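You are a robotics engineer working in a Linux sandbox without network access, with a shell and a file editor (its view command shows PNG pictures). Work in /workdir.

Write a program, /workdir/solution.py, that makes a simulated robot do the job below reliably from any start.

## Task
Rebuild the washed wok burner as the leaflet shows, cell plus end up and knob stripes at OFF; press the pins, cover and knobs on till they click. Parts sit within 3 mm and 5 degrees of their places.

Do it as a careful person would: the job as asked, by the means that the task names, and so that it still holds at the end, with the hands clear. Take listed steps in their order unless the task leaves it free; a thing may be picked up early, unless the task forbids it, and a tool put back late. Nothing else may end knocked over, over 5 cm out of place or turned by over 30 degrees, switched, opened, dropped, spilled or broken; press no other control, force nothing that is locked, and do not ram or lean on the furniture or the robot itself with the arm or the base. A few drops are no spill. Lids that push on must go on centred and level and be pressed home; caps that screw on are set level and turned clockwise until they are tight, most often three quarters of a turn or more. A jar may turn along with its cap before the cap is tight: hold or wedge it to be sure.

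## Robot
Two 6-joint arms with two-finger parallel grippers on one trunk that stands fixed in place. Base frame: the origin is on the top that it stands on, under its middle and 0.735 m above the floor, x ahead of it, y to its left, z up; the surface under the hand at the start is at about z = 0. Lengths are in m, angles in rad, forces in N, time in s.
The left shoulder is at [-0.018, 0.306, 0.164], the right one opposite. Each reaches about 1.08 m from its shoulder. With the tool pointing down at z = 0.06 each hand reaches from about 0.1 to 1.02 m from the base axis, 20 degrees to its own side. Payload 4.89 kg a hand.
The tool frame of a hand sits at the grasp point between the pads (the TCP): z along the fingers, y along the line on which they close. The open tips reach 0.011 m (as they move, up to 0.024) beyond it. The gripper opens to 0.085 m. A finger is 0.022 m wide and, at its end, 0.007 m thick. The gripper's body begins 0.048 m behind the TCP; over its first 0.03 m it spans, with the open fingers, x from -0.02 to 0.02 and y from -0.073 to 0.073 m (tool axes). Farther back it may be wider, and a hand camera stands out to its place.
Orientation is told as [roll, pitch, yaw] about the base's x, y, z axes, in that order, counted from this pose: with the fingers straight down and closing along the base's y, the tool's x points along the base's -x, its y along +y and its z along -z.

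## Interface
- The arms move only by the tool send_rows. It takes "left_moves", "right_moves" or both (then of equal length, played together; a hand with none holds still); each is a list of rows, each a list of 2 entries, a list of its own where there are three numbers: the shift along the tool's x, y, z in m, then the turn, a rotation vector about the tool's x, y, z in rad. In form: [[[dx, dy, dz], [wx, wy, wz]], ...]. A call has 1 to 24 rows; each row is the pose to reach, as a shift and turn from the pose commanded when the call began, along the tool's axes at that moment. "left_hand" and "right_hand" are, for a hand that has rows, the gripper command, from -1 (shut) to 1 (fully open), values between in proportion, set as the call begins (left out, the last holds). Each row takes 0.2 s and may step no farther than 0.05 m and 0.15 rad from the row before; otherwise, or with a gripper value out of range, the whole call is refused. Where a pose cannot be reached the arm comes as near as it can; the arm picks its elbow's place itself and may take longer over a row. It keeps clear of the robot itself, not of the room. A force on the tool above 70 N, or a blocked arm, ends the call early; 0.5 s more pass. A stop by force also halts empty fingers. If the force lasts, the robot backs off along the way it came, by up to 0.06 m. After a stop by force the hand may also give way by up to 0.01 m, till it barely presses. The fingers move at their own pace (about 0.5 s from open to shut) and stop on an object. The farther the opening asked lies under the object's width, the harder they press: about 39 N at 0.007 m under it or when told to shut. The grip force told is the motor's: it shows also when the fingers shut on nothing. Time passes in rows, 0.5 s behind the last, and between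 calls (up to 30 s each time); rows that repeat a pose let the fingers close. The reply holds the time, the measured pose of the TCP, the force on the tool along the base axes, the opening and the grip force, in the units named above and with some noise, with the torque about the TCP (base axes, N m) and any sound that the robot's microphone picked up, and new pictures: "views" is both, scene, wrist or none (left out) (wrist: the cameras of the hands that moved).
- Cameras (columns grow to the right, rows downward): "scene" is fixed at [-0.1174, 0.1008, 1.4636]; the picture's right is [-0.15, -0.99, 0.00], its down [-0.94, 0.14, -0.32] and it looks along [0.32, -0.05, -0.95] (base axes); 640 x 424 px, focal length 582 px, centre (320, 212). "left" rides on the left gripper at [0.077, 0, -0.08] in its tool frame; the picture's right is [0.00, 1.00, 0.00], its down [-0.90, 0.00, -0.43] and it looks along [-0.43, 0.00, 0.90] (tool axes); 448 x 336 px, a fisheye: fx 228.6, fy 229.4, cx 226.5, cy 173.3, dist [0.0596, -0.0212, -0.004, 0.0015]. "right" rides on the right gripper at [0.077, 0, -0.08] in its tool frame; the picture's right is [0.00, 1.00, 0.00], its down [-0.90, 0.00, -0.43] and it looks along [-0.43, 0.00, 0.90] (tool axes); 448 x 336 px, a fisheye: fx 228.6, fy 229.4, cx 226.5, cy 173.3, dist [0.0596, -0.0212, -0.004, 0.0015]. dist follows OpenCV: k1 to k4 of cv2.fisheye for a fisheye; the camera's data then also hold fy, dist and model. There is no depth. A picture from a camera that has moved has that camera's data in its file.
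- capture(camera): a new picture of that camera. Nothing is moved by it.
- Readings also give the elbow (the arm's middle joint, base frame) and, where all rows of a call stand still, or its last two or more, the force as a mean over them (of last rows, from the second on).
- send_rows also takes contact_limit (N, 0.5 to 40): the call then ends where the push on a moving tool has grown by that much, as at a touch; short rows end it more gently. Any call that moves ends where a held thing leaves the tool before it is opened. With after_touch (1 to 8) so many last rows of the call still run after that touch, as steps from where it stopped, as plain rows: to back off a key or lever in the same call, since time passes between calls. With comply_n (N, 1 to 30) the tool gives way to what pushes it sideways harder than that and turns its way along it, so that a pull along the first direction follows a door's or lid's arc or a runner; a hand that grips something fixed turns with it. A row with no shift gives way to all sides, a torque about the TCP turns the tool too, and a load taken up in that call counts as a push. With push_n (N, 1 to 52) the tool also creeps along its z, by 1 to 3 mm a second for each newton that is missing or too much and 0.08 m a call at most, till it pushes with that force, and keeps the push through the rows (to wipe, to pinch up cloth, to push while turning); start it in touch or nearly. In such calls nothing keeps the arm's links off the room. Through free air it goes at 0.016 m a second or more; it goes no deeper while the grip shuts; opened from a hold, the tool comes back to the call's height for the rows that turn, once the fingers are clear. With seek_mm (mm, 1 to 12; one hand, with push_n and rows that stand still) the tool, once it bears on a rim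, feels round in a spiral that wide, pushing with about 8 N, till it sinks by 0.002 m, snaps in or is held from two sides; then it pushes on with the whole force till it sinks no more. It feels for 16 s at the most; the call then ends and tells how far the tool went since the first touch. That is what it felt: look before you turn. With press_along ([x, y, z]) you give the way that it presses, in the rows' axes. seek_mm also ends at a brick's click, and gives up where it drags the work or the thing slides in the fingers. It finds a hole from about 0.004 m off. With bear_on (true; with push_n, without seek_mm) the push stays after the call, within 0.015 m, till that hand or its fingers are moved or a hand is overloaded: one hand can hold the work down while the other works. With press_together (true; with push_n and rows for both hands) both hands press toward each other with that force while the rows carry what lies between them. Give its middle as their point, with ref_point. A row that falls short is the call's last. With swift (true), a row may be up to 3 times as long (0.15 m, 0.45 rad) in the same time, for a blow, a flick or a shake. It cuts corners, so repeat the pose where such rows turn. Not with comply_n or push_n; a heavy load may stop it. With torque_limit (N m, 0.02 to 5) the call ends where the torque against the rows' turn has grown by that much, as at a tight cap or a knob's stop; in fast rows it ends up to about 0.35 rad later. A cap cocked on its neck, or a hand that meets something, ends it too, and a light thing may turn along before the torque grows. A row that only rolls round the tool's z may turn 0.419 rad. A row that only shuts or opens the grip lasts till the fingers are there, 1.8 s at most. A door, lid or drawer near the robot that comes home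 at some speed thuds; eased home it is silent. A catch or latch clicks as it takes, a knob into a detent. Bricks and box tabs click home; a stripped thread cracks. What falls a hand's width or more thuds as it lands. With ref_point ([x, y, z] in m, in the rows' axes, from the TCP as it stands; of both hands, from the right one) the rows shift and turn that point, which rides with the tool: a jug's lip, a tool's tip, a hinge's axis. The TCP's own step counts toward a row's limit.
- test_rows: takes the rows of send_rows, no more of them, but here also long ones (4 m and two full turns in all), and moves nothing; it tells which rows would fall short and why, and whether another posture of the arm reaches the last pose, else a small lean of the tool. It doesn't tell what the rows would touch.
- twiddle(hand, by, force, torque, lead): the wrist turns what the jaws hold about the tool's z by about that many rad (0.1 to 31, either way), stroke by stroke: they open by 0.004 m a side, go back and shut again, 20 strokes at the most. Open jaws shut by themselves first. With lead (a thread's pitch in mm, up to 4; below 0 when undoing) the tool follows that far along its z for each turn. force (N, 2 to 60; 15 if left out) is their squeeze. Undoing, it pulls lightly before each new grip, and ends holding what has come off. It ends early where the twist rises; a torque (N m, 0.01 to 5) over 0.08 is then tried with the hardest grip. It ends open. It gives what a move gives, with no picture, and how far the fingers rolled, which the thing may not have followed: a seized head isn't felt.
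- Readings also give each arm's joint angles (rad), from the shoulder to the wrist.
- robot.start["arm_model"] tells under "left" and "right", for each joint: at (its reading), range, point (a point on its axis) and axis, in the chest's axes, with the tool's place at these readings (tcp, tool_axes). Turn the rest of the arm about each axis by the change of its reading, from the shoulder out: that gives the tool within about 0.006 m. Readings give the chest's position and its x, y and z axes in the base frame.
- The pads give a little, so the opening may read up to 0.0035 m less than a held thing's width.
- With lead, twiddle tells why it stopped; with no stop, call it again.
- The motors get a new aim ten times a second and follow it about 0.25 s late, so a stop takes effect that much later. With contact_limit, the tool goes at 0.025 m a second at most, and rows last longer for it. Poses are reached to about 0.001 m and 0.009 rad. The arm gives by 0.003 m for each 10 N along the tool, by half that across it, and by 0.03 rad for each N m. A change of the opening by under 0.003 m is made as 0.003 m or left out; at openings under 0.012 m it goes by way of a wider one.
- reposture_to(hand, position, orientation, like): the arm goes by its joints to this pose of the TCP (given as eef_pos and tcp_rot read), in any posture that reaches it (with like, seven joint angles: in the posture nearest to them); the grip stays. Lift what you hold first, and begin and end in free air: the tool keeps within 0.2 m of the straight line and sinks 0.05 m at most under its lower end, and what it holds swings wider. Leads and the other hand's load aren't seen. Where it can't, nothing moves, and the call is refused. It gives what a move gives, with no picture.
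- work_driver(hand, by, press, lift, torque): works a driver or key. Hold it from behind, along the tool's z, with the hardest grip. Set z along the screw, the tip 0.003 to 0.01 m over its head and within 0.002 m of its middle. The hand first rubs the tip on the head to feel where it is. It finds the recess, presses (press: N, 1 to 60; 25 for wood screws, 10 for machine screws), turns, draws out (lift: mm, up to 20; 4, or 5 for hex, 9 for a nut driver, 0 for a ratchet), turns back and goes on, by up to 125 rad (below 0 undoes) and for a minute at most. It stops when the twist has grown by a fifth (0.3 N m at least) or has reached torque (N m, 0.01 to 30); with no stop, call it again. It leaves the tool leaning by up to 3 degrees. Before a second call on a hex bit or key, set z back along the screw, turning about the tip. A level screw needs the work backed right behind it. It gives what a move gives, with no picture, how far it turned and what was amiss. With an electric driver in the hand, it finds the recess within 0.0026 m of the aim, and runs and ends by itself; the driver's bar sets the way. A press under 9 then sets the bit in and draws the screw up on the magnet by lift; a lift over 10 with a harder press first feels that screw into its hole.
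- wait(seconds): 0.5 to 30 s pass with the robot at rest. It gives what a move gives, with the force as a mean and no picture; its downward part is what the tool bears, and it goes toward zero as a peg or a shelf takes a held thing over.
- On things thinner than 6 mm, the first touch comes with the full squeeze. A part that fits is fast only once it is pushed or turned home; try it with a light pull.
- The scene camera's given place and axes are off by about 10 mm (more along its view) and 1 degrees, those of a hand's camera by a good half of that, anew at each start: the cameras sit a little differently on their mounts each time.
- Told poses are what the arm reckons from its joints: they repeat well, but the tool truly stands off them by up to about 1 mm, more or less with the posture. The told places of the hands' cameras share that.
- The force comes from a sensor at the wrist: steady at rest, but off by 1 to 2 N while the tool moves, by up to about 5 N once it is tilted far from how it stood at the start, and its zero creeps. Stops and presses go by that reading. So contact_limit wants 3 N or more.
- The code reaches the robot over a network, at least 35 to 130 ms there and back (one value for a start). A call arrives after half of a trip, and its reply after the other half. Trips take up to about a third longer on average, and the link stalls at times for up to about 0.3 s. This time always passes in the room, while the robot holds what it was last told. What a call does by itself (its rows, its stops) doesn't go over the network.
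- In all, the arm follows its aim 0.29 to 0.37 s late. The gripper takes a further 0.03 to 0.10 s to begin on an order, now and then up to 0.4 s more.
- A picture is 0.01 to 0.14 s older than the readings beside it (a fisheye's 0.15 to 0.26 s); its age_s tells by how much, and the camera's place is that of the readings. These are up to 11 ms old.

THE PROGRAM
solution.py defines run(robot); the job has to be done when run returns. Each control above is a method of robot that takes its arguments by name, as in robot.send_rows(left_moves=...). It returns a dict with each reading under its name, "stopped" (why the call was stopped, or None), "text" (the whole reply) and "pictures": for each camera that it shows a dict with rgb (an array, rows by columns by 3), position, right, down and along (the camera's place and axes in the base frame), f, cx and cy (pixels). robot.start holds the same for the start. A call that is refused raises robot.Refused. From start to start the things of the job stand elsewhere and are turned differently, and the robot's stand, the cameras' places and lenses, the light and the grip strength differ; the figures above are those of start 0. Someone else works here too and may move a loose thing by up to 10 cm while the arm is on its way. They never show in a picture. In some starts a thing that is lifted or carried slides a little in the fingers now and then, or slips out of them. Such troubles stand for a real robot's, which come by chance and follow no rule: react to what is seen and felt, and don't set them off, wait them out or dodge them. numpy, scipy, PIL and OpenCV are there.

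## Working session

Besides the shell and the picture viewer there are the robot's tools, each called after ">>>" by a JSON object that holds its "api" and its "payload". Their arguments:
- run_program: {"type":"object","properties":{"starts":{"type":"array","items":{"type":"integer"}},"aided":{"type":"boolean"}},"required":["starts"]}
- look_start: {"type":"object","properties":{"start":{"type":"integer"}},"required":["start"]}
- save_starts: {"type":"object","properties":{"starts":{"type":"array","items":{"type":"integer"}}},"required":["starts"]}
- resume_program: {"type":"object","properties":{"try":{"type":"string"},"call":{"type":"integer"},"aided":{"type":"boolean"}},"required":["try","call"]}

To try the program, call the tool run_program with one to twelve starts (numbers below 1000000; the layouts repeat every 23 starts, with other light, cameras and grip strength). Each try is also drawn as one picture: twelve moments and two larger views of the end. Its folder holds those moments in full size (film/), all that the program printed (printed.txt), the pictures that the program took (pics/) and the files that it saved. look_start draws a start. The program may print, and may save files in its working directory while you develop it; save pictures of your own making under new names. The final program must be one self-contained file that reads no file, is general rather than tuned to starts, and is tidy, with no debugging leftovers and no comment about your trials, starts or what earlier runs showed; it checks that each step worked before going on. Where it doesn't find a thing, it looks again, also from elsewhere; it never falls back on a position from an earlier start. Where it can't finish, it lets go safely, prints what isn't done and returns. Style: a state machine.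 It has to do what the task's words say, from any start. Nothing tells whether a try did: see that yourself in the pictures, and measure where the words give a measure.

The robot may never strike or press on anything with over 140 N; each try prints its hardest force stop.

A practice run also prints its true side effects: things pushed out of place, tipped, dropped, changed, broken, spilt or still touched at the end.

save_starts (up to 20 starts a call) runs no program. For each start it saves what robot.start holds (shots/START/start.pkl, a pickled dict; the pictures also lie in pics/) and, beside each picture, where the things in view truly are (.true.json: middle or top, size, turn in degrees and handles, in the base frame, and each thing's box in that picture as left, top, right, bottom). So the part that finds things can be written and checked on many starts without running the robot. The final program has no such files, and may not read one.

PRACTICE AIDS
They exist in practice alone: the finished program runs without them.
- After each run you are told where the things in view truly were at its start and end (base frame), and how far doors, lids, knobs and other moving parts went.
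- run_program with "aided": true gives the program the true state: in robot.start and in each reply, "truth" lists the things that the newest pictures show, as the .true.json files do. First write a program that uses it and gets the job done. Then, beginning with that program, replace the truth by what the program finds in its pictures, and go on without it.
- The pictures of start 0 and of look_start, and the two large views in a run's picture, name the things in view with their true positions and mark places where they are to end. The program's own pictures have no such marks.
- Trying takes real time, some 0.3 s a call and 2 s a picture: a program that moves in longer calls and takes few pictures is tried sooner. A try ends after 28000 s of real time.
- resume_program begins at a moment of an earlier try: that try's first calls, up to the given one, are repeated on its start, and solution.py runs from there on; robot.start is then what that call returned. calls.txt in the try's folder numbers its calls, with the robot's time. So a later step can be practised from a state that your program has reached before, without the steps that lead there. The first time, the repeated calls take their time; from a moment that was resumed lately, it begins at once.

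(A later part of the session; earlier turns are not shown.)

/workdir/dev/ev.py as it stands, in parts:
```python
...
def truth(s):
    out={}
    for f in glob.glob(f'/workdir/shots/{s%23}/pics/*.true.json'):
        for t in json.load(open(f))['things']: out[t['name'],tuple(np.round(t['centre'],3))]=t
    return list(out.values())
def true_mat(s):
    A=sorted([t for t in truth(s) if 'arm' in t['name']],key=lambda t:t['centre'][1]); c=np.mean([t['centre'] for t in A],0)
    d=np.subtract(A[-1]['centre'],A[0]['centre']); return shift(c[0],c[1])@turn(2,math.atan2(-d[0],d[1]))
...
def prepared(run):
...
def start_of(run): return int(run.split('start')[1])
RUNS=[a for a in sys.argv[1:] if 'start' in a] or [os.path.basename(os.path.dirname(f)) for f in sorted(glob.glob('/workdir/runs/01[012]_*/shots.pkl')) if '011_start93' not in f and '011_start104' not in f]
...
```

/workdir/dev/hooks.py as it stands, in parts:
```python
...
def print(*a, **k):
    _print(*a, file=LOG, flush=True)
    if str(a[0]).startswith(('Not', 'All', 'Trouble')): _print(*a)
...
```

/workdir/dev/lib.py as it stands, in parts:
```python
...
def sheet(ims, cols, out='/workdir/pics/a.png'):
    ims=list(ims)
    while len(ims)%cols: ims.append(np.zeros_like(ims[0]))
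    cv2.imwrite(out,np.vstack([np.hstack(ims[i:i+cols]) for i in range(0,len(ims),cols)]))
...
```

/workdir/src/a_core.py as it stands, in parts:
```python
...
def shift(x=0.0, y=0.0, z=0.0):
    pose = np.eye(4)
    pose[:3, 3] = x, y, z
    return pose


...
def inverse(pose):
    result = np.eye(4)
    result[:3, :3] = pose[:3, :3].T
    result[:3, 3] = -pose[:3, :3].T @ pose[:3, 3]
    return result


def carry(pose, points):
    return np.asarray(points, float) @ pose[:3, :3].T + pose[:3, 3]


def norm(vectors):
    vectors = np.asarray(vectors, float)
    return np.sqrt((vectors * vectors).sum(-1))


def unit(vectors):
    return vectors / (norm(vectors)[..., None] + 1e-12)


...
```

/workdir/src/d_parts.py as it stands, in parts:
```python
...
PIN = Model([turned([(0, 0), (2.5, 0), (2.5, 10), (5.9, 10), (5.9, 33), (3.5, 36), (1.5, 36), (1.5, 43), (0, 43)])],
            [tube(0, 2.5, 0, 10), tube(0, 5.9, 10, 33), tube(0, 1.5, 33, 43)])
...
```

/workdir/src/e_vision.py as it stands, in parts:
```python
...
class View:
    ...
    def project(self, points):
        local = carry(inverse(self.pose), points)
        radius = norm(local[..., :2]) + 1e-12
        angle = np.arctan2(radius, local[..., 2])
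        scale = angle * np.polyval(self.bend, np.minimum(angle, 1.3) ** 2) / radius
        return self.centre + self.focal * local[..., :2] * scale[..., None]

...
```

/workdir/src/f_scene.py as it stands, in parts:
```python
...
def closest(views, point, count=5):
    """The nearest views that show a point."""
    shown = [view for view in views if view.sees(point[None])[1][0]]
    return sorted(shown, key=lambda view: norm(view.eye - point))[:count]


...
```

```bash
cd /workdir; cat src/g_plan* src/h_worker* 
```

```text
# ---------------------------------------------------------------- choosing where to look from

CAMERA = shift(0.077, 0, -0.08) @ turn(1, -0.445) @ turn(2, TURN / 4)


def seconds(a, b):
    """About how long the tool takes from one pose to another."""
    move, spin = between(a, b)
    return max(norm(move) / 0.2, norm(spin) / 0.65)


def viewpoint(target, yaw, lean, distance):
    """The tool pose that has the target in the clear part of the picture, above the fingers."""
    return shift(*target) @ turn(2, yaw) @ turn(1, -lean) @ DOWN @ shift(*-carry(CAMERA, [0, -0.15 * distance, distance]))


def in_sight(camera, points, hiders, robot_balls):
    """Which points a camera at this pose would show."""
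    eye = camera[:3, 3]
    x, y, z = carry(inverse(camera), points).T
    seen = (np.abs(x) < 1.1 * z) & (np.abs(y) < 0.72 * z)
    rays, centres = points[seen] - eye, robot_balls[:, :3] - eye
    outside = norm(centres) > robot_balls[:, 3] + 0.01
    centres, radii = centres[outside], robot_balls[outside, 3] + 0.004
    along = unit(rays) @ centres.T
    blocked = (along > 0) & (along < norm(rays)[:, None]) & (norm(centres) ** 2 - along ** 2 < radii ** 2)
    seen[seen] = ~blocked.any(1)
    if seen.any():
        seen[seen] = ~hiders.hide(points[seen], eye)
    return seen


class Curiosity:
    """How much a further picture would tell about some points, after the views so far."""

    def __init__(self, points, near, views, hiders, slope=0.0):
        self.points, self.near, self.hiders, self.slope = points, near, hiders, slope
        self.past = []
        for view in views:
            seen = view.sees(points)[1]
            if seen.any():
                seen[seen] = ~hiders.hide(points[seen], view.eye)
                self.past.append((self.clarity(view.eye) * seen, unit(view.eye - points)))

    def clarity(self, eye):
        sight = eye - self.points
        slope = np.arccos(unit(sight)[:, 2])
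        return ramp(-norm(sight), -1.5 * self.near, -self.near) * ramp(slope, self.slope - 0.6, self.slope)

    def left(self, eye=None):
        """For each point, the share that is still unknown, as seen from an eye or from anywhere."""
        share = np.ones(len(self.points))
        for clarity, sight in self.past:
            alike = 0 if eye is None else ramp((unit(eye - self.points) * sight).sum(1), 0.6, 0.98)
            share *= 1 - clarity * (0.65 + 0.33 * alike)
        return share

    def gain(self, camera, robot_balls):
        eye = camera[:3, 3]
        return (self.left(eye) * self.clarity(eye)) @ in_sight(camera, self.points, self.hiders, robot_balls)


# ---------------------------------------------------------------- choosing a grip

HOVER = 0.055
RELEASE = 0.008
SPINS = [turn(2, k * TURN / 24) for k in range(24)]
LEANS = (0, 0.2, -0.2, 0.4, -0.4, 0.6, -0.6, 0.8, -0.8, 1.0, -1.0)


@dataclass
class Plan:
    hand: str
    hold: np.ndarray       # the tool's pose in the part's frame
    opening: float
    goal: np.ndarray       # where the part is to be put


def holds(kind):
    """The ways to hold a part, the surest first: cost, the tool's pose and the opening to come with."""
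    low, high = np.array(kind.band) * MM
    thickness, wall = kind.thickness * MM, kind.wall * MM
    centre = shift(wall, 0, 0) if kind.model is ARM else shift(0, wall, 0)
    found = []
    for lean, lift, spare, flip in itertools.product(
            LEANS, (0, 3 * MM, -3 * MM), (0.022, 0.009), (0, TURN / 2) if wall else (0,)):
        middle = (low + high + lift) / 2
        depth = (middle - low - lift - 0.011 * abs(math.sin(lean))) / math.cos(lean)
        if depth > 0.5 * MM:
            hold = centre @ shift(z=middle) @ turn(2, flip) @ turn(1, lean) @ DOWN @ shift(z=depth - fingertip(thickness))
            cost = 3 * abs(lean) + 0.6 * (lift != 0) + 0.6 * (spare < 0.02) + 2 * ramp(-depth, -0.005, 0)
            found.append((cost, hold, thickness + spare))
    return sorted(found, key=lambda entry: entry[0])


class Planner:
    """Finds a hand and a hold with which a part can be both taken and put."""

    def __init__(self, arms, scene, part):
        self.arms, self.part = arms, part
        self.solids = scene.things(part) + scene.walls()
        self.everything = Solids(self.solids)
        self.gauges = {hand: arms.gauge(hand, self.everything, PALM_BALLS, PARKED) for hand in HANDS}

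    def around(self, point):
        return Solids([solid for solid in self.solids if Solids([solid]).distance(point[None])[0] < 0.22])

    def cost(self, hand, pose, nearby_solids, fingers):
        """How awkward it is to come down to this tool pose; infinite if it can't be done."""
        joints = [joints_for(hand, shift(z=height) @ pose) for height in (0, HOVER + 0.03)]
        if pose[2, 2] > -0.4 or any(q is None for q in joints):
            return math.inf
        gaps = [nearby_solids.gap(placed(shift(z=height) @ pose, fingers)) for height in (0, 0.012, 0.03)]
        if min(gaps) < 0.8 * MM:
            return math.inf
        gap, own = np.min([self.gauges[hand](q) for q in joints], 0)
        if gap < 0.005 or own < 0.002:
            return math.inf
        q = joints[0]
        return (3 * ramp(-gaps[0], -0.006, 0) + 2 * ramp(-gaps[1], -0.012, 0) + 2 * ramp(-gap, -0.025, 0)
                + 2 * ramp(-own, -0.03, 0) + 3 * ramp(-q[2], -0.9, -0.2) + 2 * ramp(abs(q[5]), 2.4, 3)
                + 3 * (1 + pose[2, 2]))

    def best(self, goal, chance=0.0):
        """The cheapest plan; chance blurs the costs so that a second try differs from the first."""
        part, kind = self.part, self.part.kind
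        spins = SPINS[:1] if kind.model is ARM else SPINS
        at_part, at_goal = self.around(part.middle), self.around(goal[:3, 3])
        closed = finger_balls(kind.thickness * MM)
        released = np.vstack([closed, finger_balls(kind.thickness * MM + RELEASE)])
        lowest, plan = math.inf, None
        for extra, hold, opening in holds(kind):
            opened = np.vstack([closed, finger_balls(opening)])
            for hand in HANDS if extra < lowest - 2 else ():
                takes = np.array([self.cost(hand, part.pose @ spin @ hold, at_part, opened) for spin in spins])
                if extra + takes.min() >= lowest:
                    continue
                puts = np.array([self.cost(hand, goal @ spin @ hold, at_goal, released) for spin in spins])
                rolls = [[0 if q is None else q[5] for q in (joints_for(hand, pose @ spin @ hold) for spin in spins)]
                         for pose in (part.pose, goal)]
                total = extra + takes[:, None] + puts + 0.3 * np.abs(np.subtract.outer(*rolls))
                total += 0.3 * np.abs(rolls[0] - self.arms.joints(hand)[5])[:, None] + self.arms.parked(hand)
                total += chance * self.arms.random.random(total.shape)
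                if not kind.round:
                    total[~np.eye(len(spins), dtype=bool)] = math.inf
                take, put = np.unravel_index(total.argmin(), total.shape)
                if total[take, put] < lowest:
                    lowest = total[take, put]
                    plan = Plan(hand, spins[take] @ hold, opening, goal @ spins[put] @ inverse(spins[take]))
        trace('plan', kind.name, plan and plan.hand, round(lowest, 2))  # dev
        return plan


# ---------------------------------------------------------------- going about the table

class Worker:
    """Moves the hands among the things that are known, and looks for those that aren't."""

    def __init__(self, robot):
        self.robot, self.arms = robot, Arms(robot)
        self.scene = Scene(self.robot_balls())
        self.views = [self.view(hand, robot.start) for hand in HANDS]
        self.held = None

    def robot_balls(self, hand=None, q=None):
        """The whole robot, with one arm at other joint angles if they are given."""
        arms = self.arms
        joints = {hand: q, OTHER[hand]: PARKED} if hand else {side: arms.joints(side) for side in HANDS}
        return np.vstack([TRUNK_BALLS] + [
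            body_balls(side, joints[side], np.vstack([PALM_BALLS, finger_balls(arms.width(side))])) for side in HANDS])

    def view(self, hand, reply):
        dump(self, hand, reply)  # dev
        return View(reply['pictures'][hand], hand, self.scene.mounts, self.robot_balls())

    def snap(self, hand):
        self.views.append(self.view(hand, self.robot.capture(camera=hand)))
        return self.views[-1]

    def obstacles(self):
        """The known things, and room for those that may not have been seen."""
        scene = self.scene
        solids = scene.things(self.held) + [box((-2000, -2000, 0), (2000, 2000, 110 if scene.case is None else 62))]
        if scene.leaflet is None:
            solids.append(box((scene.far / MM - 130, -2000, 0), (2000, 2000, 280)))
        return solids

    def lifted(self, hand, pose, tool_balls):
        """Joint angles that hold the tool as far over a pose as it takes to clear the things."""
        things, found = Solids(self.obstacles()), None
        for height in np.arange(0, 0.2, 0.01):
            above = shift(z=height) @ pose
            q = joints_for(hand, above)
            if q is not None:
                found = q
            if q is None or things.gap(placed(above, tool_balls)) > TRAVEL_GAP:
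                break
        return found

    def path(self, hand, pose, width=None):
        arms = self.arms
        tool_balls = np.vstack([arms.tool_balls(hand), finger_balls(width or arms.width(hand))])
        gaps = arms.gauge(hand, Solids(self.obstacles() + self.scene.walls()), tool_balls)
        leave, arrive = (self.lifted(hand, end, tool_balls) for end in (arms.pose(hand), pose))
        if arrive is None:
            return None
        route = arms.route(hand, arms.joints(hand) if leave is None else leave, arrive, gaps)
        return route and [arms.joints(hand), *route, joints_for(hand, pose)]

    def travel(self, hand, pose, width=None, rest=2):
        """Takes a hand to a pose, over the things and with the other arm out of the way."""
        self.park(OTHER[hand])
        self.go(hand, self.path(hand, pose, width), width=width, rest=rest)

    def go(self, hand, path, **options):
        if not path:
            raise Trouble(f'the {hand} arm finds no clear way')
        stopped = self.arms.follow(hand, path, **options)
        if stopped:
            raise Trouble(f'the {hand} arm was stopped on its way: {stopped}')

    def park(self, hand):
        if not self.arms.parked(hand):
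            path = self.path(hand, tool_pose(hand, PARKED))
            if not path and not self.arms.parked(OTHER[hand]):
                self.go(OTHER[hand], self.path(OTHER[hand], tool_pose(OTHER[hand], PARKED)), rest=0)
                path = self.path(hand, tool_pose(hand, PARKED))
            self.go(hand, path, rest=0)

    def look(self, points, near, hands=HANDS, slope=0.0, yaws=(0, TURN), least=0.0):
        """Takes the picture that tells most about the points for the time that it costs."""
        arms, random = self.arms, self.arms.random
        curiosity = Curiosity(points, near, self.views, Solids(self.scene.things(self.held)), slope)
        unknown = curiosity.left() ** 3 + 1e-9
        solids = Solids(self.obstacles() + self.scene.walls())
        gauges = {hand: arms.gauge(hand, solids, arms.tool_balls(hand, OPEN), PARKED) for hand in hands}
        options = []
        for _ in range(1500):
            hand, target = random.choice(hands), points[random.choice(len(points), p=unknown / unknown.sum())]
            pose = viewpoint(target, random.uniform(*yaws), random.uniform(slope / 2 - 0.15, slope + 0.35),
                             near * random.uniform(0.75, 1.1))
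            q = joints_for(hand, pose)
            if q is not None and np.all(np.array(gauges[hand](q)) > (0.012, 0.005)):
                gain = curiosity.gain(pose @ CAMERA, self.robot_balls(hand, q))
                time = 5 + seconds(arms.pose(hand), pose) + np.abs(q - arms.joints(hand))[5] + 5 * arms.parked(hand)
                options.append((gain / time * (gain > least), hand, pose))
                if len(options) == 70:
                    break
        for worth, hand, pose in sorted(options, key=lambda option: -option[0])[:3]:
            if worth > 0:
                self.park(OTHER[hand])
                path = self.path(hand, pose, OPEN)
                if path:
                    self.go(hand, path, width=OPEN)
                    trace('look', hand, pose[:3, 3].round(2), round(worth, 2), round(curiosity.left().sum(), 1))  # dev
                    return self.snap(hand)
        return None

    def table_points(self, area):
        points = flat_grid(*(np.arange(low + 0.015, high, 0.03) for low, high in area), 0.02).reshape(-1, 3)
        points[:, 2] += [self.scene.floor_under(point) if self.scene.case is not None and norm(point - self.scene.case[:3, 3]) < 0.25 else 0 for point in points]
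        free = Solids(self.scene.fixtures()).distance(points) > 0
        for foot, radius in ((BASE, 0.09), (BASE * [1, -1, 1], 0.09), (np.zeros(3), 0.06)):
            free &= norm((points - foot)[:, :2]) > radius
        return points[free]

    def calibrate(self, hand):
        """Looks at the case from several sides until it and the camera's mount are known."""
        scene = self.scene
        settled = scene.case is not None
        for attempt, yaw in enumerate(itertools.islice(itertools.cycle((-1.1, 0, 1.1)), 9)):
            if settled or scene.find_case(self.views):
                points = carry(scene.case, flat_grid(np.linspace(-0.16, 0.1, 6), np.linspace(-0.1, 0.1, 5), 0.105))
            else:
                points = self.table_points(((0.15, 0.55), (-0.3, 0.3)))
            self.look(points.reshape(-1, 3), 0.27, (hand,), yaws=(yaw - 0.25, yaw + 0.25))
            if attempt >= 2 and scene.case is not None and scene.calibrate(hand, self.views) > 0.65:
                return
        raise Trouble('the case was not found')

    def sweep(self, hand, least):
        """Looks over the half of the table that is on this hand's side."""
        scene = self.scene
        for _ in range(12):
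            scene.find_walls(self.views)
            middle = scene.case[1, 3]
            side = (middle, scene.left) if hand == 'left' else (scene.right, middle)
            if not self.look(self.table_points((scene.area[0], side)), 0.33, (hand,), slope=0.3, least=least):
                return
```

```bash
cd /workdir; cat src/i_job*; for f in build.py hooks.py log.sh lib.py ev.py t_find.py t_crop.py; do echo "--- $f"; cat dev/$f; done
```

```text
# ---------------------------------------------------------------- the state machine

class Job(Worker):
    """Each state is a method that does one step, checks it and returns the next state."""

    def work(self):
        state = self.survey
        while state:
            trace('--', state.__name__, round(self.arms.reply['t'], 1))  # dev
            try:
                state = state()
            except Trouble as trouble:
                print('Trouble:', trouble)
                state = self.recover

    def survey(self):
        scene = self.scene
        self.calibrate('left')
        self.sweep('left', 25)
        scene.find_leaflet(self.views)
        self.calibrate('right')
        self.sweep('right', 15)
        scene.calibrate('left', self.views)
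        scene.calibrate('right', self.views)
        scene.find_mat(self.views)
        scene.find_parts(self.views)
        self.skipped = []
        after_survey(self)  # dev
        return self.choose

    def choose(self):
        self.part = next((part for part in self.scene.parts if part.seat is None and part not in self.skipped), None)
        if self.part is None:
            return None
        taken = [part.seat for part in self.scene.parts if part.kind is self.part.kind and part.seat is not None]
        self.seat = next(seat for seat in self.part.kind.seats if not any(seat is other for other in taken))
        print('Next:', self.part.kind.name)
        return self.reach

    def reach(self):
        scene, part = self.scene, self.part
        if part.pose is None:
            raise Trouble('not found')
        self.plan = plan = Planner(self.arms, scene, part).best(scene.case @ self.seat)
        if plan is None:
            raise Trouble('no grip')
        trace('hold', between(DOWN, plan.hold), plan.opening)  # dev
        self.travel(plan.hand, shift(z=HOVER) @ part.pose @ plan.hold, plan.opening)
        view = self.snap(plan.hand)
        hiders = Solids(scene.things(part))
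        slack = [0.004, 0.004, 1e-6, 1e-6, 1e-6, 0.05 if not part.kind.round else 1e-6]
        pose = fit(part.kind.model, part.pose, [view], slack, hiders, (4, 3, 2, 1.5))
        trace('hover', ((pose - part.pose)[:3, 3] / MM).round(1), match(part.kind.model, pose, [view], hiders))  # dev
        note(self, part.kind.model, pose)  # dev
        part.pose = pose
        return self.take

    def settle(self, hand, pose):
        """Goes to a pose and takes out what is left of the error."""
        arms = self.arms
        stopped = arms.line(hand, pose, step=0.025)
        for _ in range(2):
            move, spin = between(arms.pose(hand), pose)
            trace('settle', (move / MM).round(2), spin.round(4))  # dev
            if stopped or norm(move) < 0.3 * MM and norm(spin) < 0.004:
                break
            stopped = arms.line(hand, pose)
        if stopped:
            raise Trouble(f'stopped: {stopped}')

    def take(self):
        arms, part, plan = self.arms, self.part, self.plan
        hand, pose = plan.hand, part.pose @ plan.hold
        self.settle(hand, shift(z=0.03) @ pose)
        stopped = arms.line(hand, pose, step=0.005, contact_limit=8)
        trace('down', stopped, between(arms.pose(hand), pose)[0] / MM, arms.force(hand))  # dev
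        if stopped:
            raise Trouble('touched something')
        plan.hold = inverse(part.pose) @ arms.pose(hand)
        arms.grip(hand, 0)
        trace('grip', arms.width(hand), arms.force(hand), arms.reply[hand + '_grip_force'])  # dev
        self.held = part
        points = part.kind.model.edges[:, 0]
        points = carry(inverse(plan.hold), points[::len(points) // 60 + 1])
        arms.load[hand] = np.column_stack([points, np.full(len(points), 2 * MM)])
        stopped = arms.line(hand, shift(z=HOVER) @ pose, step=0.015)
        trace('lift', stopped, arms.width(hand), arms.force(hand), arms.reply[hand + '_wrist_torque'])  # dev
        if stopped:
            raise Trouble(f'lift {stopped}')
        return self.bring

    def aim(self):
        """Measures the case and the held part in one picture, and gives the tool's pose at the seat."""
        arms, scene, part, plan = self.arms, self.scene, self.part, self.plan
        model, tool, view = part.kind.model, arms.pose(plan.hand), self.snap(plan.hand)
        held = tool @ inverse(plan.hold)
        held = fit(model, held, [view], [0.002, 0.0007, 0.0007, 0.01 if model not in (PAN, RING) else 0.05, 0.01, 0.01],
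                   None, (4, 3, 2, 1.5), axes=tool[:3, :3])
        hiders = Solids(moved(held, model.solids) + [solid for other in scene.parts if other.seat is not None
                                                    for solid in moved(other.pose, other.kind.model.solids)])
        case = fit(CASE, scene.case, [view], [0.002, 0.002, 0.0005, 0.002, 0.002, 0.01], hiders, (4, 3, 2, 1.5))
        trace('aim held', (between(tool @ inverse(plan.hold), held)[0] / MM).round(2), between(tool @ inverse(plan.hold), held)[1].round(3), round(match(model, held, [view]), 2),  # dev
              'case', (between(scene.case, case)[0] / MM).round(2), between(scene.case, case)[1].round(4), round(match(CASE, case, [view], hiders), 2))  # dev
        note(self, model, held)  # dev
        note(self, CASE, case)  # dev
        plan.hold = inverse(held) @ tool
        return case @ inverse(scene.case) @ plan.goal @ plan.hold

    def bring(self):
        arms, part, plan = self.arms, self.part, self.plan
        entry = part.kind.entry * MM
        self.travel(plan.hand, shift(z=entry + 0.035) @ plan.goal @ plan.hold)
        self.settle(plan.hand, shift(z=entry + 0.007) @ self.aim())
        self.target = self.aim()
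        self.settle(plan.hand, shift(z=entry + 0.004) @ self.target)
        return self.insert

    def insert(self):
        arms, part, plan = self.arms, self.part, self.plan
        hand = plan.hand
        def report(what):  # dev
            trace(what, ((arms.pose(hand) - self.target)[:3, 3] / MM).round(2), arms.force(hand), arms.width(hand), arms.reply['text'][:0], extras(arms.reply))  # dev
        stopped = arms.line(hand, shift(z=-0.012) @ self.target, step=0.002, contact_limit=5)
        report('in')  # dev
        down = (arms.pose(hand)[:3, :3].T @ -UP).tolist()
        if (arms.pose(hand) - self.target)[2, 3] > part.kind.entry * MM * 0.7:
            arms.send(hand, [arms.pose(hand)] * 3, push_n=max(part.kind.press, 10), seek_mm=4, press_along=down)
            report('seek')  # dev
        if part.kind.press:
            for _ in range(2):
                arms.send(hand, [arms.pose(hand)] * 8, push_n=part.kind.press, press_along=down)
                report('press')  # dev
        return self.release

    def release(self):
        arms, scene, part, plan = self.arms, self.scene, self.part, self.plan
        hand = plan.hand
        arms.grip(hand, part.kind.thickness * MM + RELEASE)
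        trace('open', arms.width(hand), arms.force(hand), extras(arms.reply))  # dev
        self.held, arms.load[hand] = None, np.zeros((0, 4))
        part.pose, part.seat = plan.goal, self.seat
        arms.line(hand, shift(z=0.045) @ arms.pose(hand), step=0.015)
        arms.grip(hand, OPEN)
        view = self.snap(hand)
        hiders = Solids(scene.things(part))
        pose = fit(part.kind.model, part.pose, [view], [0.001, 0.001, 0.005, 0.01, 0.01, 0.05], hiders, (6, 4, 3, 2, 1.5))
        trace('check', (between(part.pose, pose)[0] / MM).round(2), between(part.pose, pose)[1].round(3), match(part.kind.model, pose, [view], hiders))  # dev
        note(self, part.kind.model, pose)  # dev
        return self.choose

    def recover(self):
        if self.held is None and hasattr(self, 'part'):
            self.skipped.append(self.part)
            return self.choose
        return None


def run(robot):
    Job(robot).work()
--- build.py
import glob, sys, re
src=''.join(open(f).read() for f in sorted(glob.glob('/workdir/src/[a-y]_*.py')))
if '--final' in sys.argv:
    src=''.join(l for l in src.splitlines(True) if not l.rstrip().endswith('# dev'))
else:
    src+=open('/workdir/dev/hooks.py').read()
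    for a in sys.argv[1:]:
        src+='\n'+(open(a).read() if a.endswith('.py') else a)+'\n'
compile(src,'solution.py','exec')
open('/workdir/solution.py','w').write(src); print(len(src.splitlines()),'lines')
--- hooks.py


# ---- development hooks
import pickle, time, re
np.set_printoptions(suppress=True, linewidth=200, precision=4)
SNAPS = []
LOG = open('trace.txt', 'w')
_print = print
def print(*a, **k):
    _print(*a, file=LOG, flush=True)
    if str(a[0]).startswith(('Not', 'All', 'Trouble')): _print(*a)
def trace(*a):
    print('   ', *[round(float(x), 4) if isinstance(x, (float, np.floating)) else x for x in a], flush=True)
def dump(w, hand, reply):
    SNAPS.append(dict(hand=hand, pic={**reply['pictures'][hand], 'rgb': cv2.imencode('.png', reply['pictures'][hand]['rgb'])[1]}, pose=w.arms.pose(hand), t=w.arms.reply['t'],
                      q={k: w.arms.joints(k) for k in HANDS}, w={k: w.arms.width(k) for k in HANDS}, notes=[], mounts=dict(w.scene.mounts),
                      case=w.scene.case, mat=w.scene.mat, leaflet=w.scene.leaflet, walls=(w.scene.right, w.scene.left, w.scene.far),
                      parts=[(p.pose, p.seat) for p in w.scene.parts], held=getattr(w, 'held', None) and w.scene.parts.index(w.held)))
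    print(f'    [snap {len(SNAPS) - 1} {hand}]')
def note(w, model, pose):
    SNAPS[-1]['notes'].append((next(k for k, v in globals().items() if v is model and k.isupper()), pose))
def extras(reply):
    t = reply['text']
    return str(reply['stopped']) + ' | ' + ' '.join(l for l in t.split('\n') if not re.match(r'\s*(left_|right_|chest|t:)', l))[:400]
def after_survey(w):
    s = w.scene
    print('case', s.case[:3, 3], heading(s.case), 'walls', s.right, s.left, s.far, 'cpu', time.process_time())
    for p in s.parts: print('  ', p.kind.name, None if p.pose is None else ((p.middle / MM).round(1), round(tilt(p.pose), 2)))
    if 'STOP_AFTER_SURVEY' in globals(): raise SystemExit
_run = run
def run(robot):
    try:
        _run(robot)
    except SystemExit:
        pass
    finally:
        print('cpu', time.process_time())
        pickle.dump(SNAPS, open('shots.pkl', 'wb'))
--- log.sh
#!/bin/bash
sed -e 's/stopped in row \([0-9]*\) ([a-z]* hand): the force on the tool changed[^|]*|/TOUCH\1 |/' -e 's/[a-z]* joints allow a turn about the tool.s z of: \[[^]]*\]//' -e 's/head pan, tilt: \[[^]]*\]//' -e 's/stopped in row .*as far along as the tool got//' /workdir/runs/$1/trace.txt
--- lib.py
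import pickle, glob, time, sys, os, json
for _f in sorted(glob.glob('/workdir/src/[a-y]_*.py')): exec(compile(open(_f).read(), _f, 'exec'))
def rot_of(rpy):
    T=np.eye(4); T[:3,:3]=Rotation.from_euler('xyz', rpy).as_matrix(); return T@DOWN
def all_balls(q, w):
    return np.vstack([body_balls(h, q[h], np.vstack([PALM_BALLS, finger_balls(w[h])])) for h in HANDS]+[TRUNK_BALLS])
def load_views(run, mounts=None):
    mounts = mounts or {h: np.eye(4) for h in HANDS}; out=[]
    if os.path.exists(f'/workdir/runs/{run}/shots.pkl'):
        for s in pickle.load(open(f'/workdir/runs/{run}/shots.pkl','rb')):
            if s['pic']['rgb'].ndim<3: s['pic']['rgb']=cv2.imdecode(s['pic']['rgb'],1)
            v=View(s['pic'], s['hand'], mounts, all_balls(s['q'], s['w'])); v.raw=s['pic']['rgb']; v.info=s; out.append(v)
    else:
        for f in sorted(glob.glob(f'/workdir/runs/{run}/shot_*.pkl')):
            s=pickle.load(open(f,'rb')); T=shift(*s['pose'][0]); T[:3,:3]=s['pose'][1]
            q=joints_for(s['hand'],T); tb=np.vstack([PALM_BALLS, finger_balls(0.085)])
            B=placed(T,tb)
            v=View(s['pic'], s['hand'], mounts, B); v.raw=s['pic']['rgb']; v.info=s; out.append(v)
    return out, mounts
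def draw(view, things, sc=2, mask=False, crop=None, hiders=None, gam=0.75):
    im=cv2.resize(np.ascontiguousarray(view.raw[:,:,::-1]),None,fx=sc,fy=sc,interpolation=cv2.INTER_CUBIC)
    im=(255*(im/255.)**gam).astype(np.uint8)
    if mask:
        m=cv2.resize((view.robot_depth()<5).astype(np.uint8),im.shape[1::-1],interpolation=cv2.INTER_NEAREST)
        cv2.drawContours(im,cv2.findContours(m,cv2.RETR_LIST,cv2.CHAIN_APPROX_NONE)[0],-1,(0,0,255),1)
    for model,pose in things:
        _,px,_,_,c=view.outline(model,pose,hiders)
        for (u,v),k in zip((px+.5)*sc-.5,c): cv2.circle(im,(int(round(u*4)),int(round(v*4))),3 if sc<4 else 5,(0,255,0) if k else (255,0,255),-1,cv2.LINE_AA,2)
    if crop is not None:
        c=(view.project(np.array(crop[0]))+.5)*sc; im=cv2.getRectSubPix(im,(crop[1],crop[1]),(float(c[0]),float(c[1])))
    return cv2.rotate(im,cv2.ROTATE_180)
def sheet(ims, cols, out='/workdir/pics/a.png'):
    ims=list(ims)
    while len(ims)%cols: ims.append(np.zeros_like(ims[0]))
    cv2.imwrite(out,np.vstack([np.hstack(ims[i:i+cols]) for i in range(0,len(ims),cols)]))
def fit_shape(build, prm, free, pose, views, slack, hiders=None, rounds=(3,2,2,1.5,1.5)):
    prm=dict(prm)
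    for reach in rounds:
        m=build(prm); pose=fit(m,pose,views,slack,hiders,(reach,))
        D=[]
        for k in free:
            p2=dict(prm); p2[k]+=1e-4; e=build(p2).edges
            D.append((e[:,0]-m.edges[:,0])/1e-4 if e.shape==m.edges.shape else (m.edges[:,0]-build({**prm,k:prm[k]-1e-4}).edges[:,0])/1e-4)
        from scipy.spatial import cKDTree
        tree=cKDTree(m.edges[:,0]); A=[];b=[];w=[]
        for v in views:
            P,px,n,sl,c=v.outline(m,pose,hiders)
            if len(P)<6: continue
            idx=tree.query(carry(inverse(pose),P))[1]; miss,st=v.nearest_edges(px,n,reach); pull=np.einsum('nij,nj->ni',sl,n)
            A.append(np.column_stack([(pull*(d[idx]@pose[:3,:3].T)).sum(1) for d in D]+[pull[:,0]*MM,pull[:,1]*MM])); b.append(miss); w.append(ramp(st,.005,.05))
        A=np.vstack(A);b=np.hstack(b);w=np.hstack(w);x=np.zeros(A.shape[1])
        for wd in (.6,.4,.3):
            t=w/(1+((b-A@x)/(wd*reach))**2); H=A.T*t@A+np.eye(len(x))*.3; x=np.linalg.solve(H,A.T@(t*b))
        for k,d in zip(free,x): prm[k]+=d
    sd=np.sqrt(np.diag(np.linalg.inv(H)))*.4
    print({k:f'{prm[k]:.2f}±{s:.2f}' for k,s in zip(free,sd)}, (pose[:3,3]/MM).round(1), 'tilt',round(tilt(pose),3),'match',round(match(build(prm),pose,views,hiders),2))
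    return prm,pose
--- ev.py
exec(open('/workdir/dev/lib.py').read())
np.set_printoptions(suppress=True, linewidth=200, precision=3)
VERB='-v' in sys.argv
def trace(*a):
    if VERB: print('   ',*a)
def truth(s):
    out={}
    for f in glob.glob(f'/workdir/shots/{s%23}/pics/*.true.json'):
        for t in json.load(open(f))['things']: out[t['name'],tuple(np.round(t['centre'],3))]=t
    return list(out.values())
def true_mat(s):
    A=sorted([t for t in truth(s) if 'arm' in t['name']],key=lambda t:t['centre'][1]); c=np.mean([t['centre'] for t in A],0)
    d=np.subtract(A[-1]['centre'],A[0]['centre']); return shift(c[0],c[1])@turn(2,math.atan2(-d[0],d[1]))
def survey_views(run):
    S=Scene(TRUNK_BALLS); V,_=load_views(run,S.mounts)
    V=[v for v in V if not any(p[0] is not None for p in v.info.get('parts',[]))]
    return S,V
def prepared(run):
    S,V=survey_views(run); f=f'/workdir/runs/{run}/prep.pkl'
    if not os.path.exists(f):
        assert S.find_case('left',[v for v in V if v.hand=='left'][:4]) or S.find_case('left',V)
        for h in HANDS: S.calibrate(h,V)
        S.find_walls(V); S.find_leaflet(V)
        pickle.dump((S.case,dict(S.mounts),S.leaflet,S.right,S.left,S.far),open(f,'wb'))
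    S.case,m,S.leaflet,S.right,S.left,S.far=pickle.load(open(f,'rb')); S.mounts.update(m)
    return S,V
def start_of(run): return int(run.split('start')[1])
RUNS=[a for a in sys.argv[1:] if 'start' in a] or [os.path.basename(os.path.dirname(f)) for f in sorted(glob.glob('/workdir/runs/01[012]_*/shots.pkl')) if '011_start93' not in f and '011_start104' not in f]
def pmap(fn,runs=None):
    import multiprocessing as mp
    cv2.setNumThreads(1)
    with mp.Pool(2) as P:
        for r in P.imap(fn,runs or RUNS): print(r,flush=True)
--- t_find.py
exec(open('/workdir/dev/lib.py').read())
VERB='-v' in sys.argv
def trace(*a):
    if VERB: print('   ',*a)
def truth(s):
    out={}
    for f in glob.glob(f'/workdir/shots/{s}/pics/*.true.json'):
        for t in json.load(open(f))['things']: out[t['name'],tuple(np.round(t['centre'],3))]=t
    return list(out.values())
def report(S,s):
    T=truth(s%23)
    for p in S.parts:
        if p.pose is None: print('  MISSING',p.kind.name); continue
        c=[t for t in T if p.kind.name.split()[-1] in t['name'].split()[-2:] and (p.kind.name!='cell' or 'red' in t['name'])]
        t=min(c,key=lambda t:norm(t['centre']-p.middle)) if c else None
        d=None if t is None else ((p.middle-t['centre'])/MM).round(1)
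        if t is None or norm(d)>2.5 or tilt(p.pose)>0 or t['tilt']>1: print('  ',p.kind.name,(p.middle/MM).round(),d,'tilt',round(math.degrees(tilt(p.pose))),t and t['tilt'])
if __name__=='__main__':
  for run in [a for a in sys.argv[1:] if a[0]!='-']:
    s=int(run.split('start')[1]); t0=time.time()
    S=Scene(TRUNK_BALLS); V,_=load_views(run,S.mounts)
    print(run,'case',S.find_case([v for v in V if v.hand=='right'][:2]), (S.case[:2,3]/MM).round(1), round(heading(S.case),3), round(time.time()-t0,1))
    for h in HANDS: print(h,S.calibrate(h,V).round(2),(S.case[:2,3]/MM).round(1))
    print(S.find_walls(V), round(time.time()-t0,1)); S.find_leaflet(V); print('leaflet',S.leaflet[:2,3].round(3), round(time.time()-t0,1)); S.find_mat(V); print('mat',S.mat[:2,3].round(4),round(heading(S.mat),3), round(time.time()-t0,1))
    S.find_parts(V); print(round(time.time()-t0,1)); report(S,s)
--- t_crop.py
exec(open('/workdir/dev/lib.py').read())
def trace(*a): pass
ims=[]
for run,things in [('009_start3',[(CELL,(395,-394,8)),(PIN,(563,-260,0)),(RING,(30,225,0))]),('009_start5',[(CELL,(328,-395,8)),(PIN,(477,-379,8))]),('009_start2',[(PIN,(298,-538,8))])]:
    S=Scene(TRUNK_BALLS); V,_=load_views(run,S.mounts)
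    S.find_case([v for v in V if v.hand=='right'][:2]+V[:3])
    for h in HANDS: S.calibrate(h,V)
    for m,c in things:
        p=shift(*np.array(c)*MM); near=closest(V,carry(p,m.middle),6)
        row=[draw(v,[(m,p)] if i%2 else [],4,crop=(carry(p,m.middle),260)) for i,v in enumerate(near)]
        ims+=row+[np.zeros_like(row[0])]*(6-len(row))
        print(run,c,[round(match(m,p,[v]),2) for v in near],[round(norm(v.eye-p[:3,3]),2) for v in near])
sheet(ims,6)
```

View /workdir/start0/pics/000_scene.png

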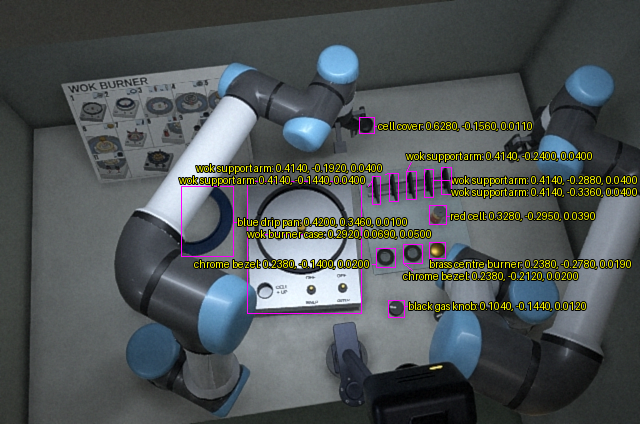

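```bash
cd /workdir; export OMP_NUM_THREADS=1 OPENBLAS_NUM_THREADS=1; cat > dev/t_x.py <<'E'
exec(open('/workdir/dev/ev.py').read())
for s in range(23):
    T=truth(s)
    try: M=true_mat(s)
    except Exception as e: M=None
    out=[]
    for t in T:
        if 'pin' in t['name'] or 'sensor' in t['name']:
            c=np.array(t['centre']); out.append((t['name'][:8],(c*1000).round().astype(int).tolist(),round(t['tilt']), (carry(inverse(M),c)*1000).round().astype(int).tolist()))
    print(s,out)
print([ (t['name'],t['centre']) for t in truth(0)])
print(RUNS)
E
python3 dev/t_x.py; tail -30 runs/010_start2/printed.txt | cut -c1-250
```

```text
0 [('white sp', [186, -420, 22], 0, [-228, -180, 22])]
1 [('white sp', [530, -54, 22], 0, [77, 87, 22])]
2 [('white sp', [298, -538, 30], 0, [-116, -98, 30])]
3 [('white sp', [563, -260, 30], 0, [63, 100, 30])]
4 [('white sp', [166, -554, 22], 0, [-248, -114, 22])]
5 [('white sp', [477, -379, 30], 0, [63, -39, 30])]
6 [('white sp', [518, -155, 22], 0, [147, 91, 22])]
7 [('white sp', [326, -367, 30], 0, [-85, -113, 30])]
8 [('white sp', [187, -285, 22], 0, [-227, -145, 22])]
9 [('white sp', [494, -105, 22], 0, [86, 127, 22]), ('copper f', [502, -336, 22], 0, [90, -104, 22])]
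10 [('white sp', [345, -370, 22], 0, [-80, -178, 22])]
11 [('white sp', [379, -264, 30], 0, [-35, -124, 30])]
12 [('white sp', [323, -366, 30], 0, [-91, -126, 30])]
13 [('white sp', [419, -284, 22], 0, [5, -144, 22])]
14 [('white sp', [502, -62, 30], 0, [64, 84, 30])]
15 [('white sp', [150, -548, 22], 0, [-250, -93, 22])]
16 [('white sp', [483, -299, 22], 0, [156, -123, 22])]
17 [('white sp', [368, -347, 22], 0, [-48, -161, 22])]
18 [('white sp', [250, -350, 30], 0, [-164, -110, 30])]
19 [('white sp', [160, -241, 22], 0, [-254, -1, 22])]
20 [('white sp', [215, -548, 22], 0, [-222, -106, 22])]
21 [('white sp', [395, -621, 22], 0, [-19, -181, 22])]
22 [('white sp', [450, -313, 19], 52, [36, 127, 19])]
[('wok burner case', [0.292, 0.069, 0.05]), ('blue drip pan', [0.42, 0.346, 0.01]), ('burner head', [0.196, 0.298, 0.022]), ('brass flame ring', [0.227, 0.469, 0.008]), ('brass centre burner', [0.238, -0.278, 0.019]), ('red cell', [0.328, -0.295, 0.039]), ('wok support arm', [0.414, -0.144, 0.04]), ('wok support arm', [0.414, -0.192, 0.04]), ('wok support arm', [0.414, -0.24, 0.04]), ('wok support arm', [0.414, -0.288, 0.04]), ('wok support arm', [0.414, -0.336, 0.04]), ('chrome bezel', [0.238, -0.14, 0.02]), ('chrome bezel', [0.238, -0.212, 0.02]), ('cell cover', [0.628, -0.156, 0.011]), ('white spark pin', [0.186, -0.42, 0.022]), ('black gas knob', [0.104, -0.144, 0.012])]
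['010_start2', '010_start5', '011_start100', '011_start101', '011_start102', '011_start103', '011_start105', '011_start92', '011_start95', '011_start96', '011_start98', '011_start99']
    -- reach 696.4
    plan knob right 2.91
    hold (array([-0.0072, -0.0019, -0.0336]), array([-0.0524,  0.3977,  0.2583])) 0.06
    [snap 82 right]
    hover [-0.2 -0.2 -0. ] 0.8095
    -- take 704.4
    settle [-0.53 -0.73  0.02] [ 0.0063 -0.005  -0.0032]
    settle [ 0.2  -0.15  0.23] [-0.0092 -0.003   0.0005]
    down None [-0.5018 -0.3943 -0.6109] [-0.9 -1.5 -0.1]
    grip 0.0375 [-0.4 -1.9  0. ] 23.3
    lift None 0.0375 [-1.3 -2.  -1.1] [0.22, -0.13, -0.08]
    -- bring 713.5
    [snap 83 right]
    aim held [ 0.3   0.3  -0.34] [-0.002 -0.001 -0.001] 0.62 case [0.53 0.39 0.36] [-0.0003  0.0002  0.0004] 0.8
    settle [-0.35 -0.02 -0.2 ] [ 0.0032 -0.0004 -0.0038]
    settle [ 0.88 -0.39  0.1 ] [-0.0002 -0.0005  0.0045]
    [snap 84 right]
    aim held [-0.09 -0.49 -0.28] [ 0.    -0.001 -0.001] 0.64 case [ 0.52 -0.49  0.08] [-0.0003 -0.0001 -0.0029] 0.67
    settle [-0.27  0.1   0.55] [0.0034 0.0006 0.0021]
    settle [-0.1  -0.14 -0.36] [-0.004   0.0026 -0.0016]
    -- insert 724.1
    in [ 0.43 -0.29 -0.09] [-0.9 -1.3  0.6] 0.0375  stopped in row 12 (right hand): the force on the tool changed by as much as was asked; the commanded pose now lies on the row's line, as far along as the tool got | right joints allow a turn about t
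    press [ 0.43  0.01 -2.09] [-5.3 -2.5 21.5] 0.0375  None | right joints allow a turn about the tool's z of: [2.443, -3.491] head pan, tilt: [-0.267, 1.101] heard: snap
    press [ 0.43  0.01 -2.09] [-6.6 -2.3 24.5] 0.0375  None | right joints allow a turn about the tool's z of: [2.443, -3.491] head pan, tilt: [-0.267, 1.101]
    -- release 731.8
    open 0.0464 [ 0.  -1.3  0.3] None | right joints allow a turn about the tool's z of: [2.443, -3.491] head pan, tilt: [-0.267, 1.101]
    [snap 85 right]
    check [ 0.02 -0.34 -2.92] [0.    0.    0.005] 0.7039
    -- choose 737.3
cpu 66.899569854
```

```bash
cd /workdir; export OMP_NUM_THREADS=1 OPENBLAS_NUM_THREADS=1; cat > dev/t_x.py <<'E'
exec(open('/workdir/dev/ev.py').read())
def pin_truth(run):
    t=[t for t in truth(start_of(run)) if 'white' in t['name']][0]
    c=np.array(t['centre']); return shift(c[0],c[1],0.008 if c[2]>0.026 else 0)
ims=[]
for run in RUNS[:8]:
    S,V=prepared(run); p=pin_truth(run); near=closest(V,carry(p,PIN.middle),8)
    row=[]
    for v in near:
        c=v.project(carry(p,PIN.middle))
        im=cv2.getRectSubPix(v.image,(56,56),(float(c[0]),float(c[1])))
        m=np.median(im); im=np.clip((im/m-1)*2.2+0.6,0,1)
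        im=cv2.resize((im[:,:,::-1]*255).astype(np.uint8),None,fx=3,fy=3,interpolation=cv2.INTER_CUBIC)
        im=cv2.rotate(im,cv2.ROTATE_180).copy()
        cv2.putText(im,'%.2f %d'%(norm(v.eye-p[:3,3]),math.degrees(math.acos(unit(v.eye-p[:3,3])[2]))),(2,12),0,0.4,(0,0,255),1)
        row.append(im)
    ims+=row+[np.zeros_like(row[0])]*(8-len(row))
sheet(ims,8)
E
python3 dev/t_x.py
```

```text
(no output)
```

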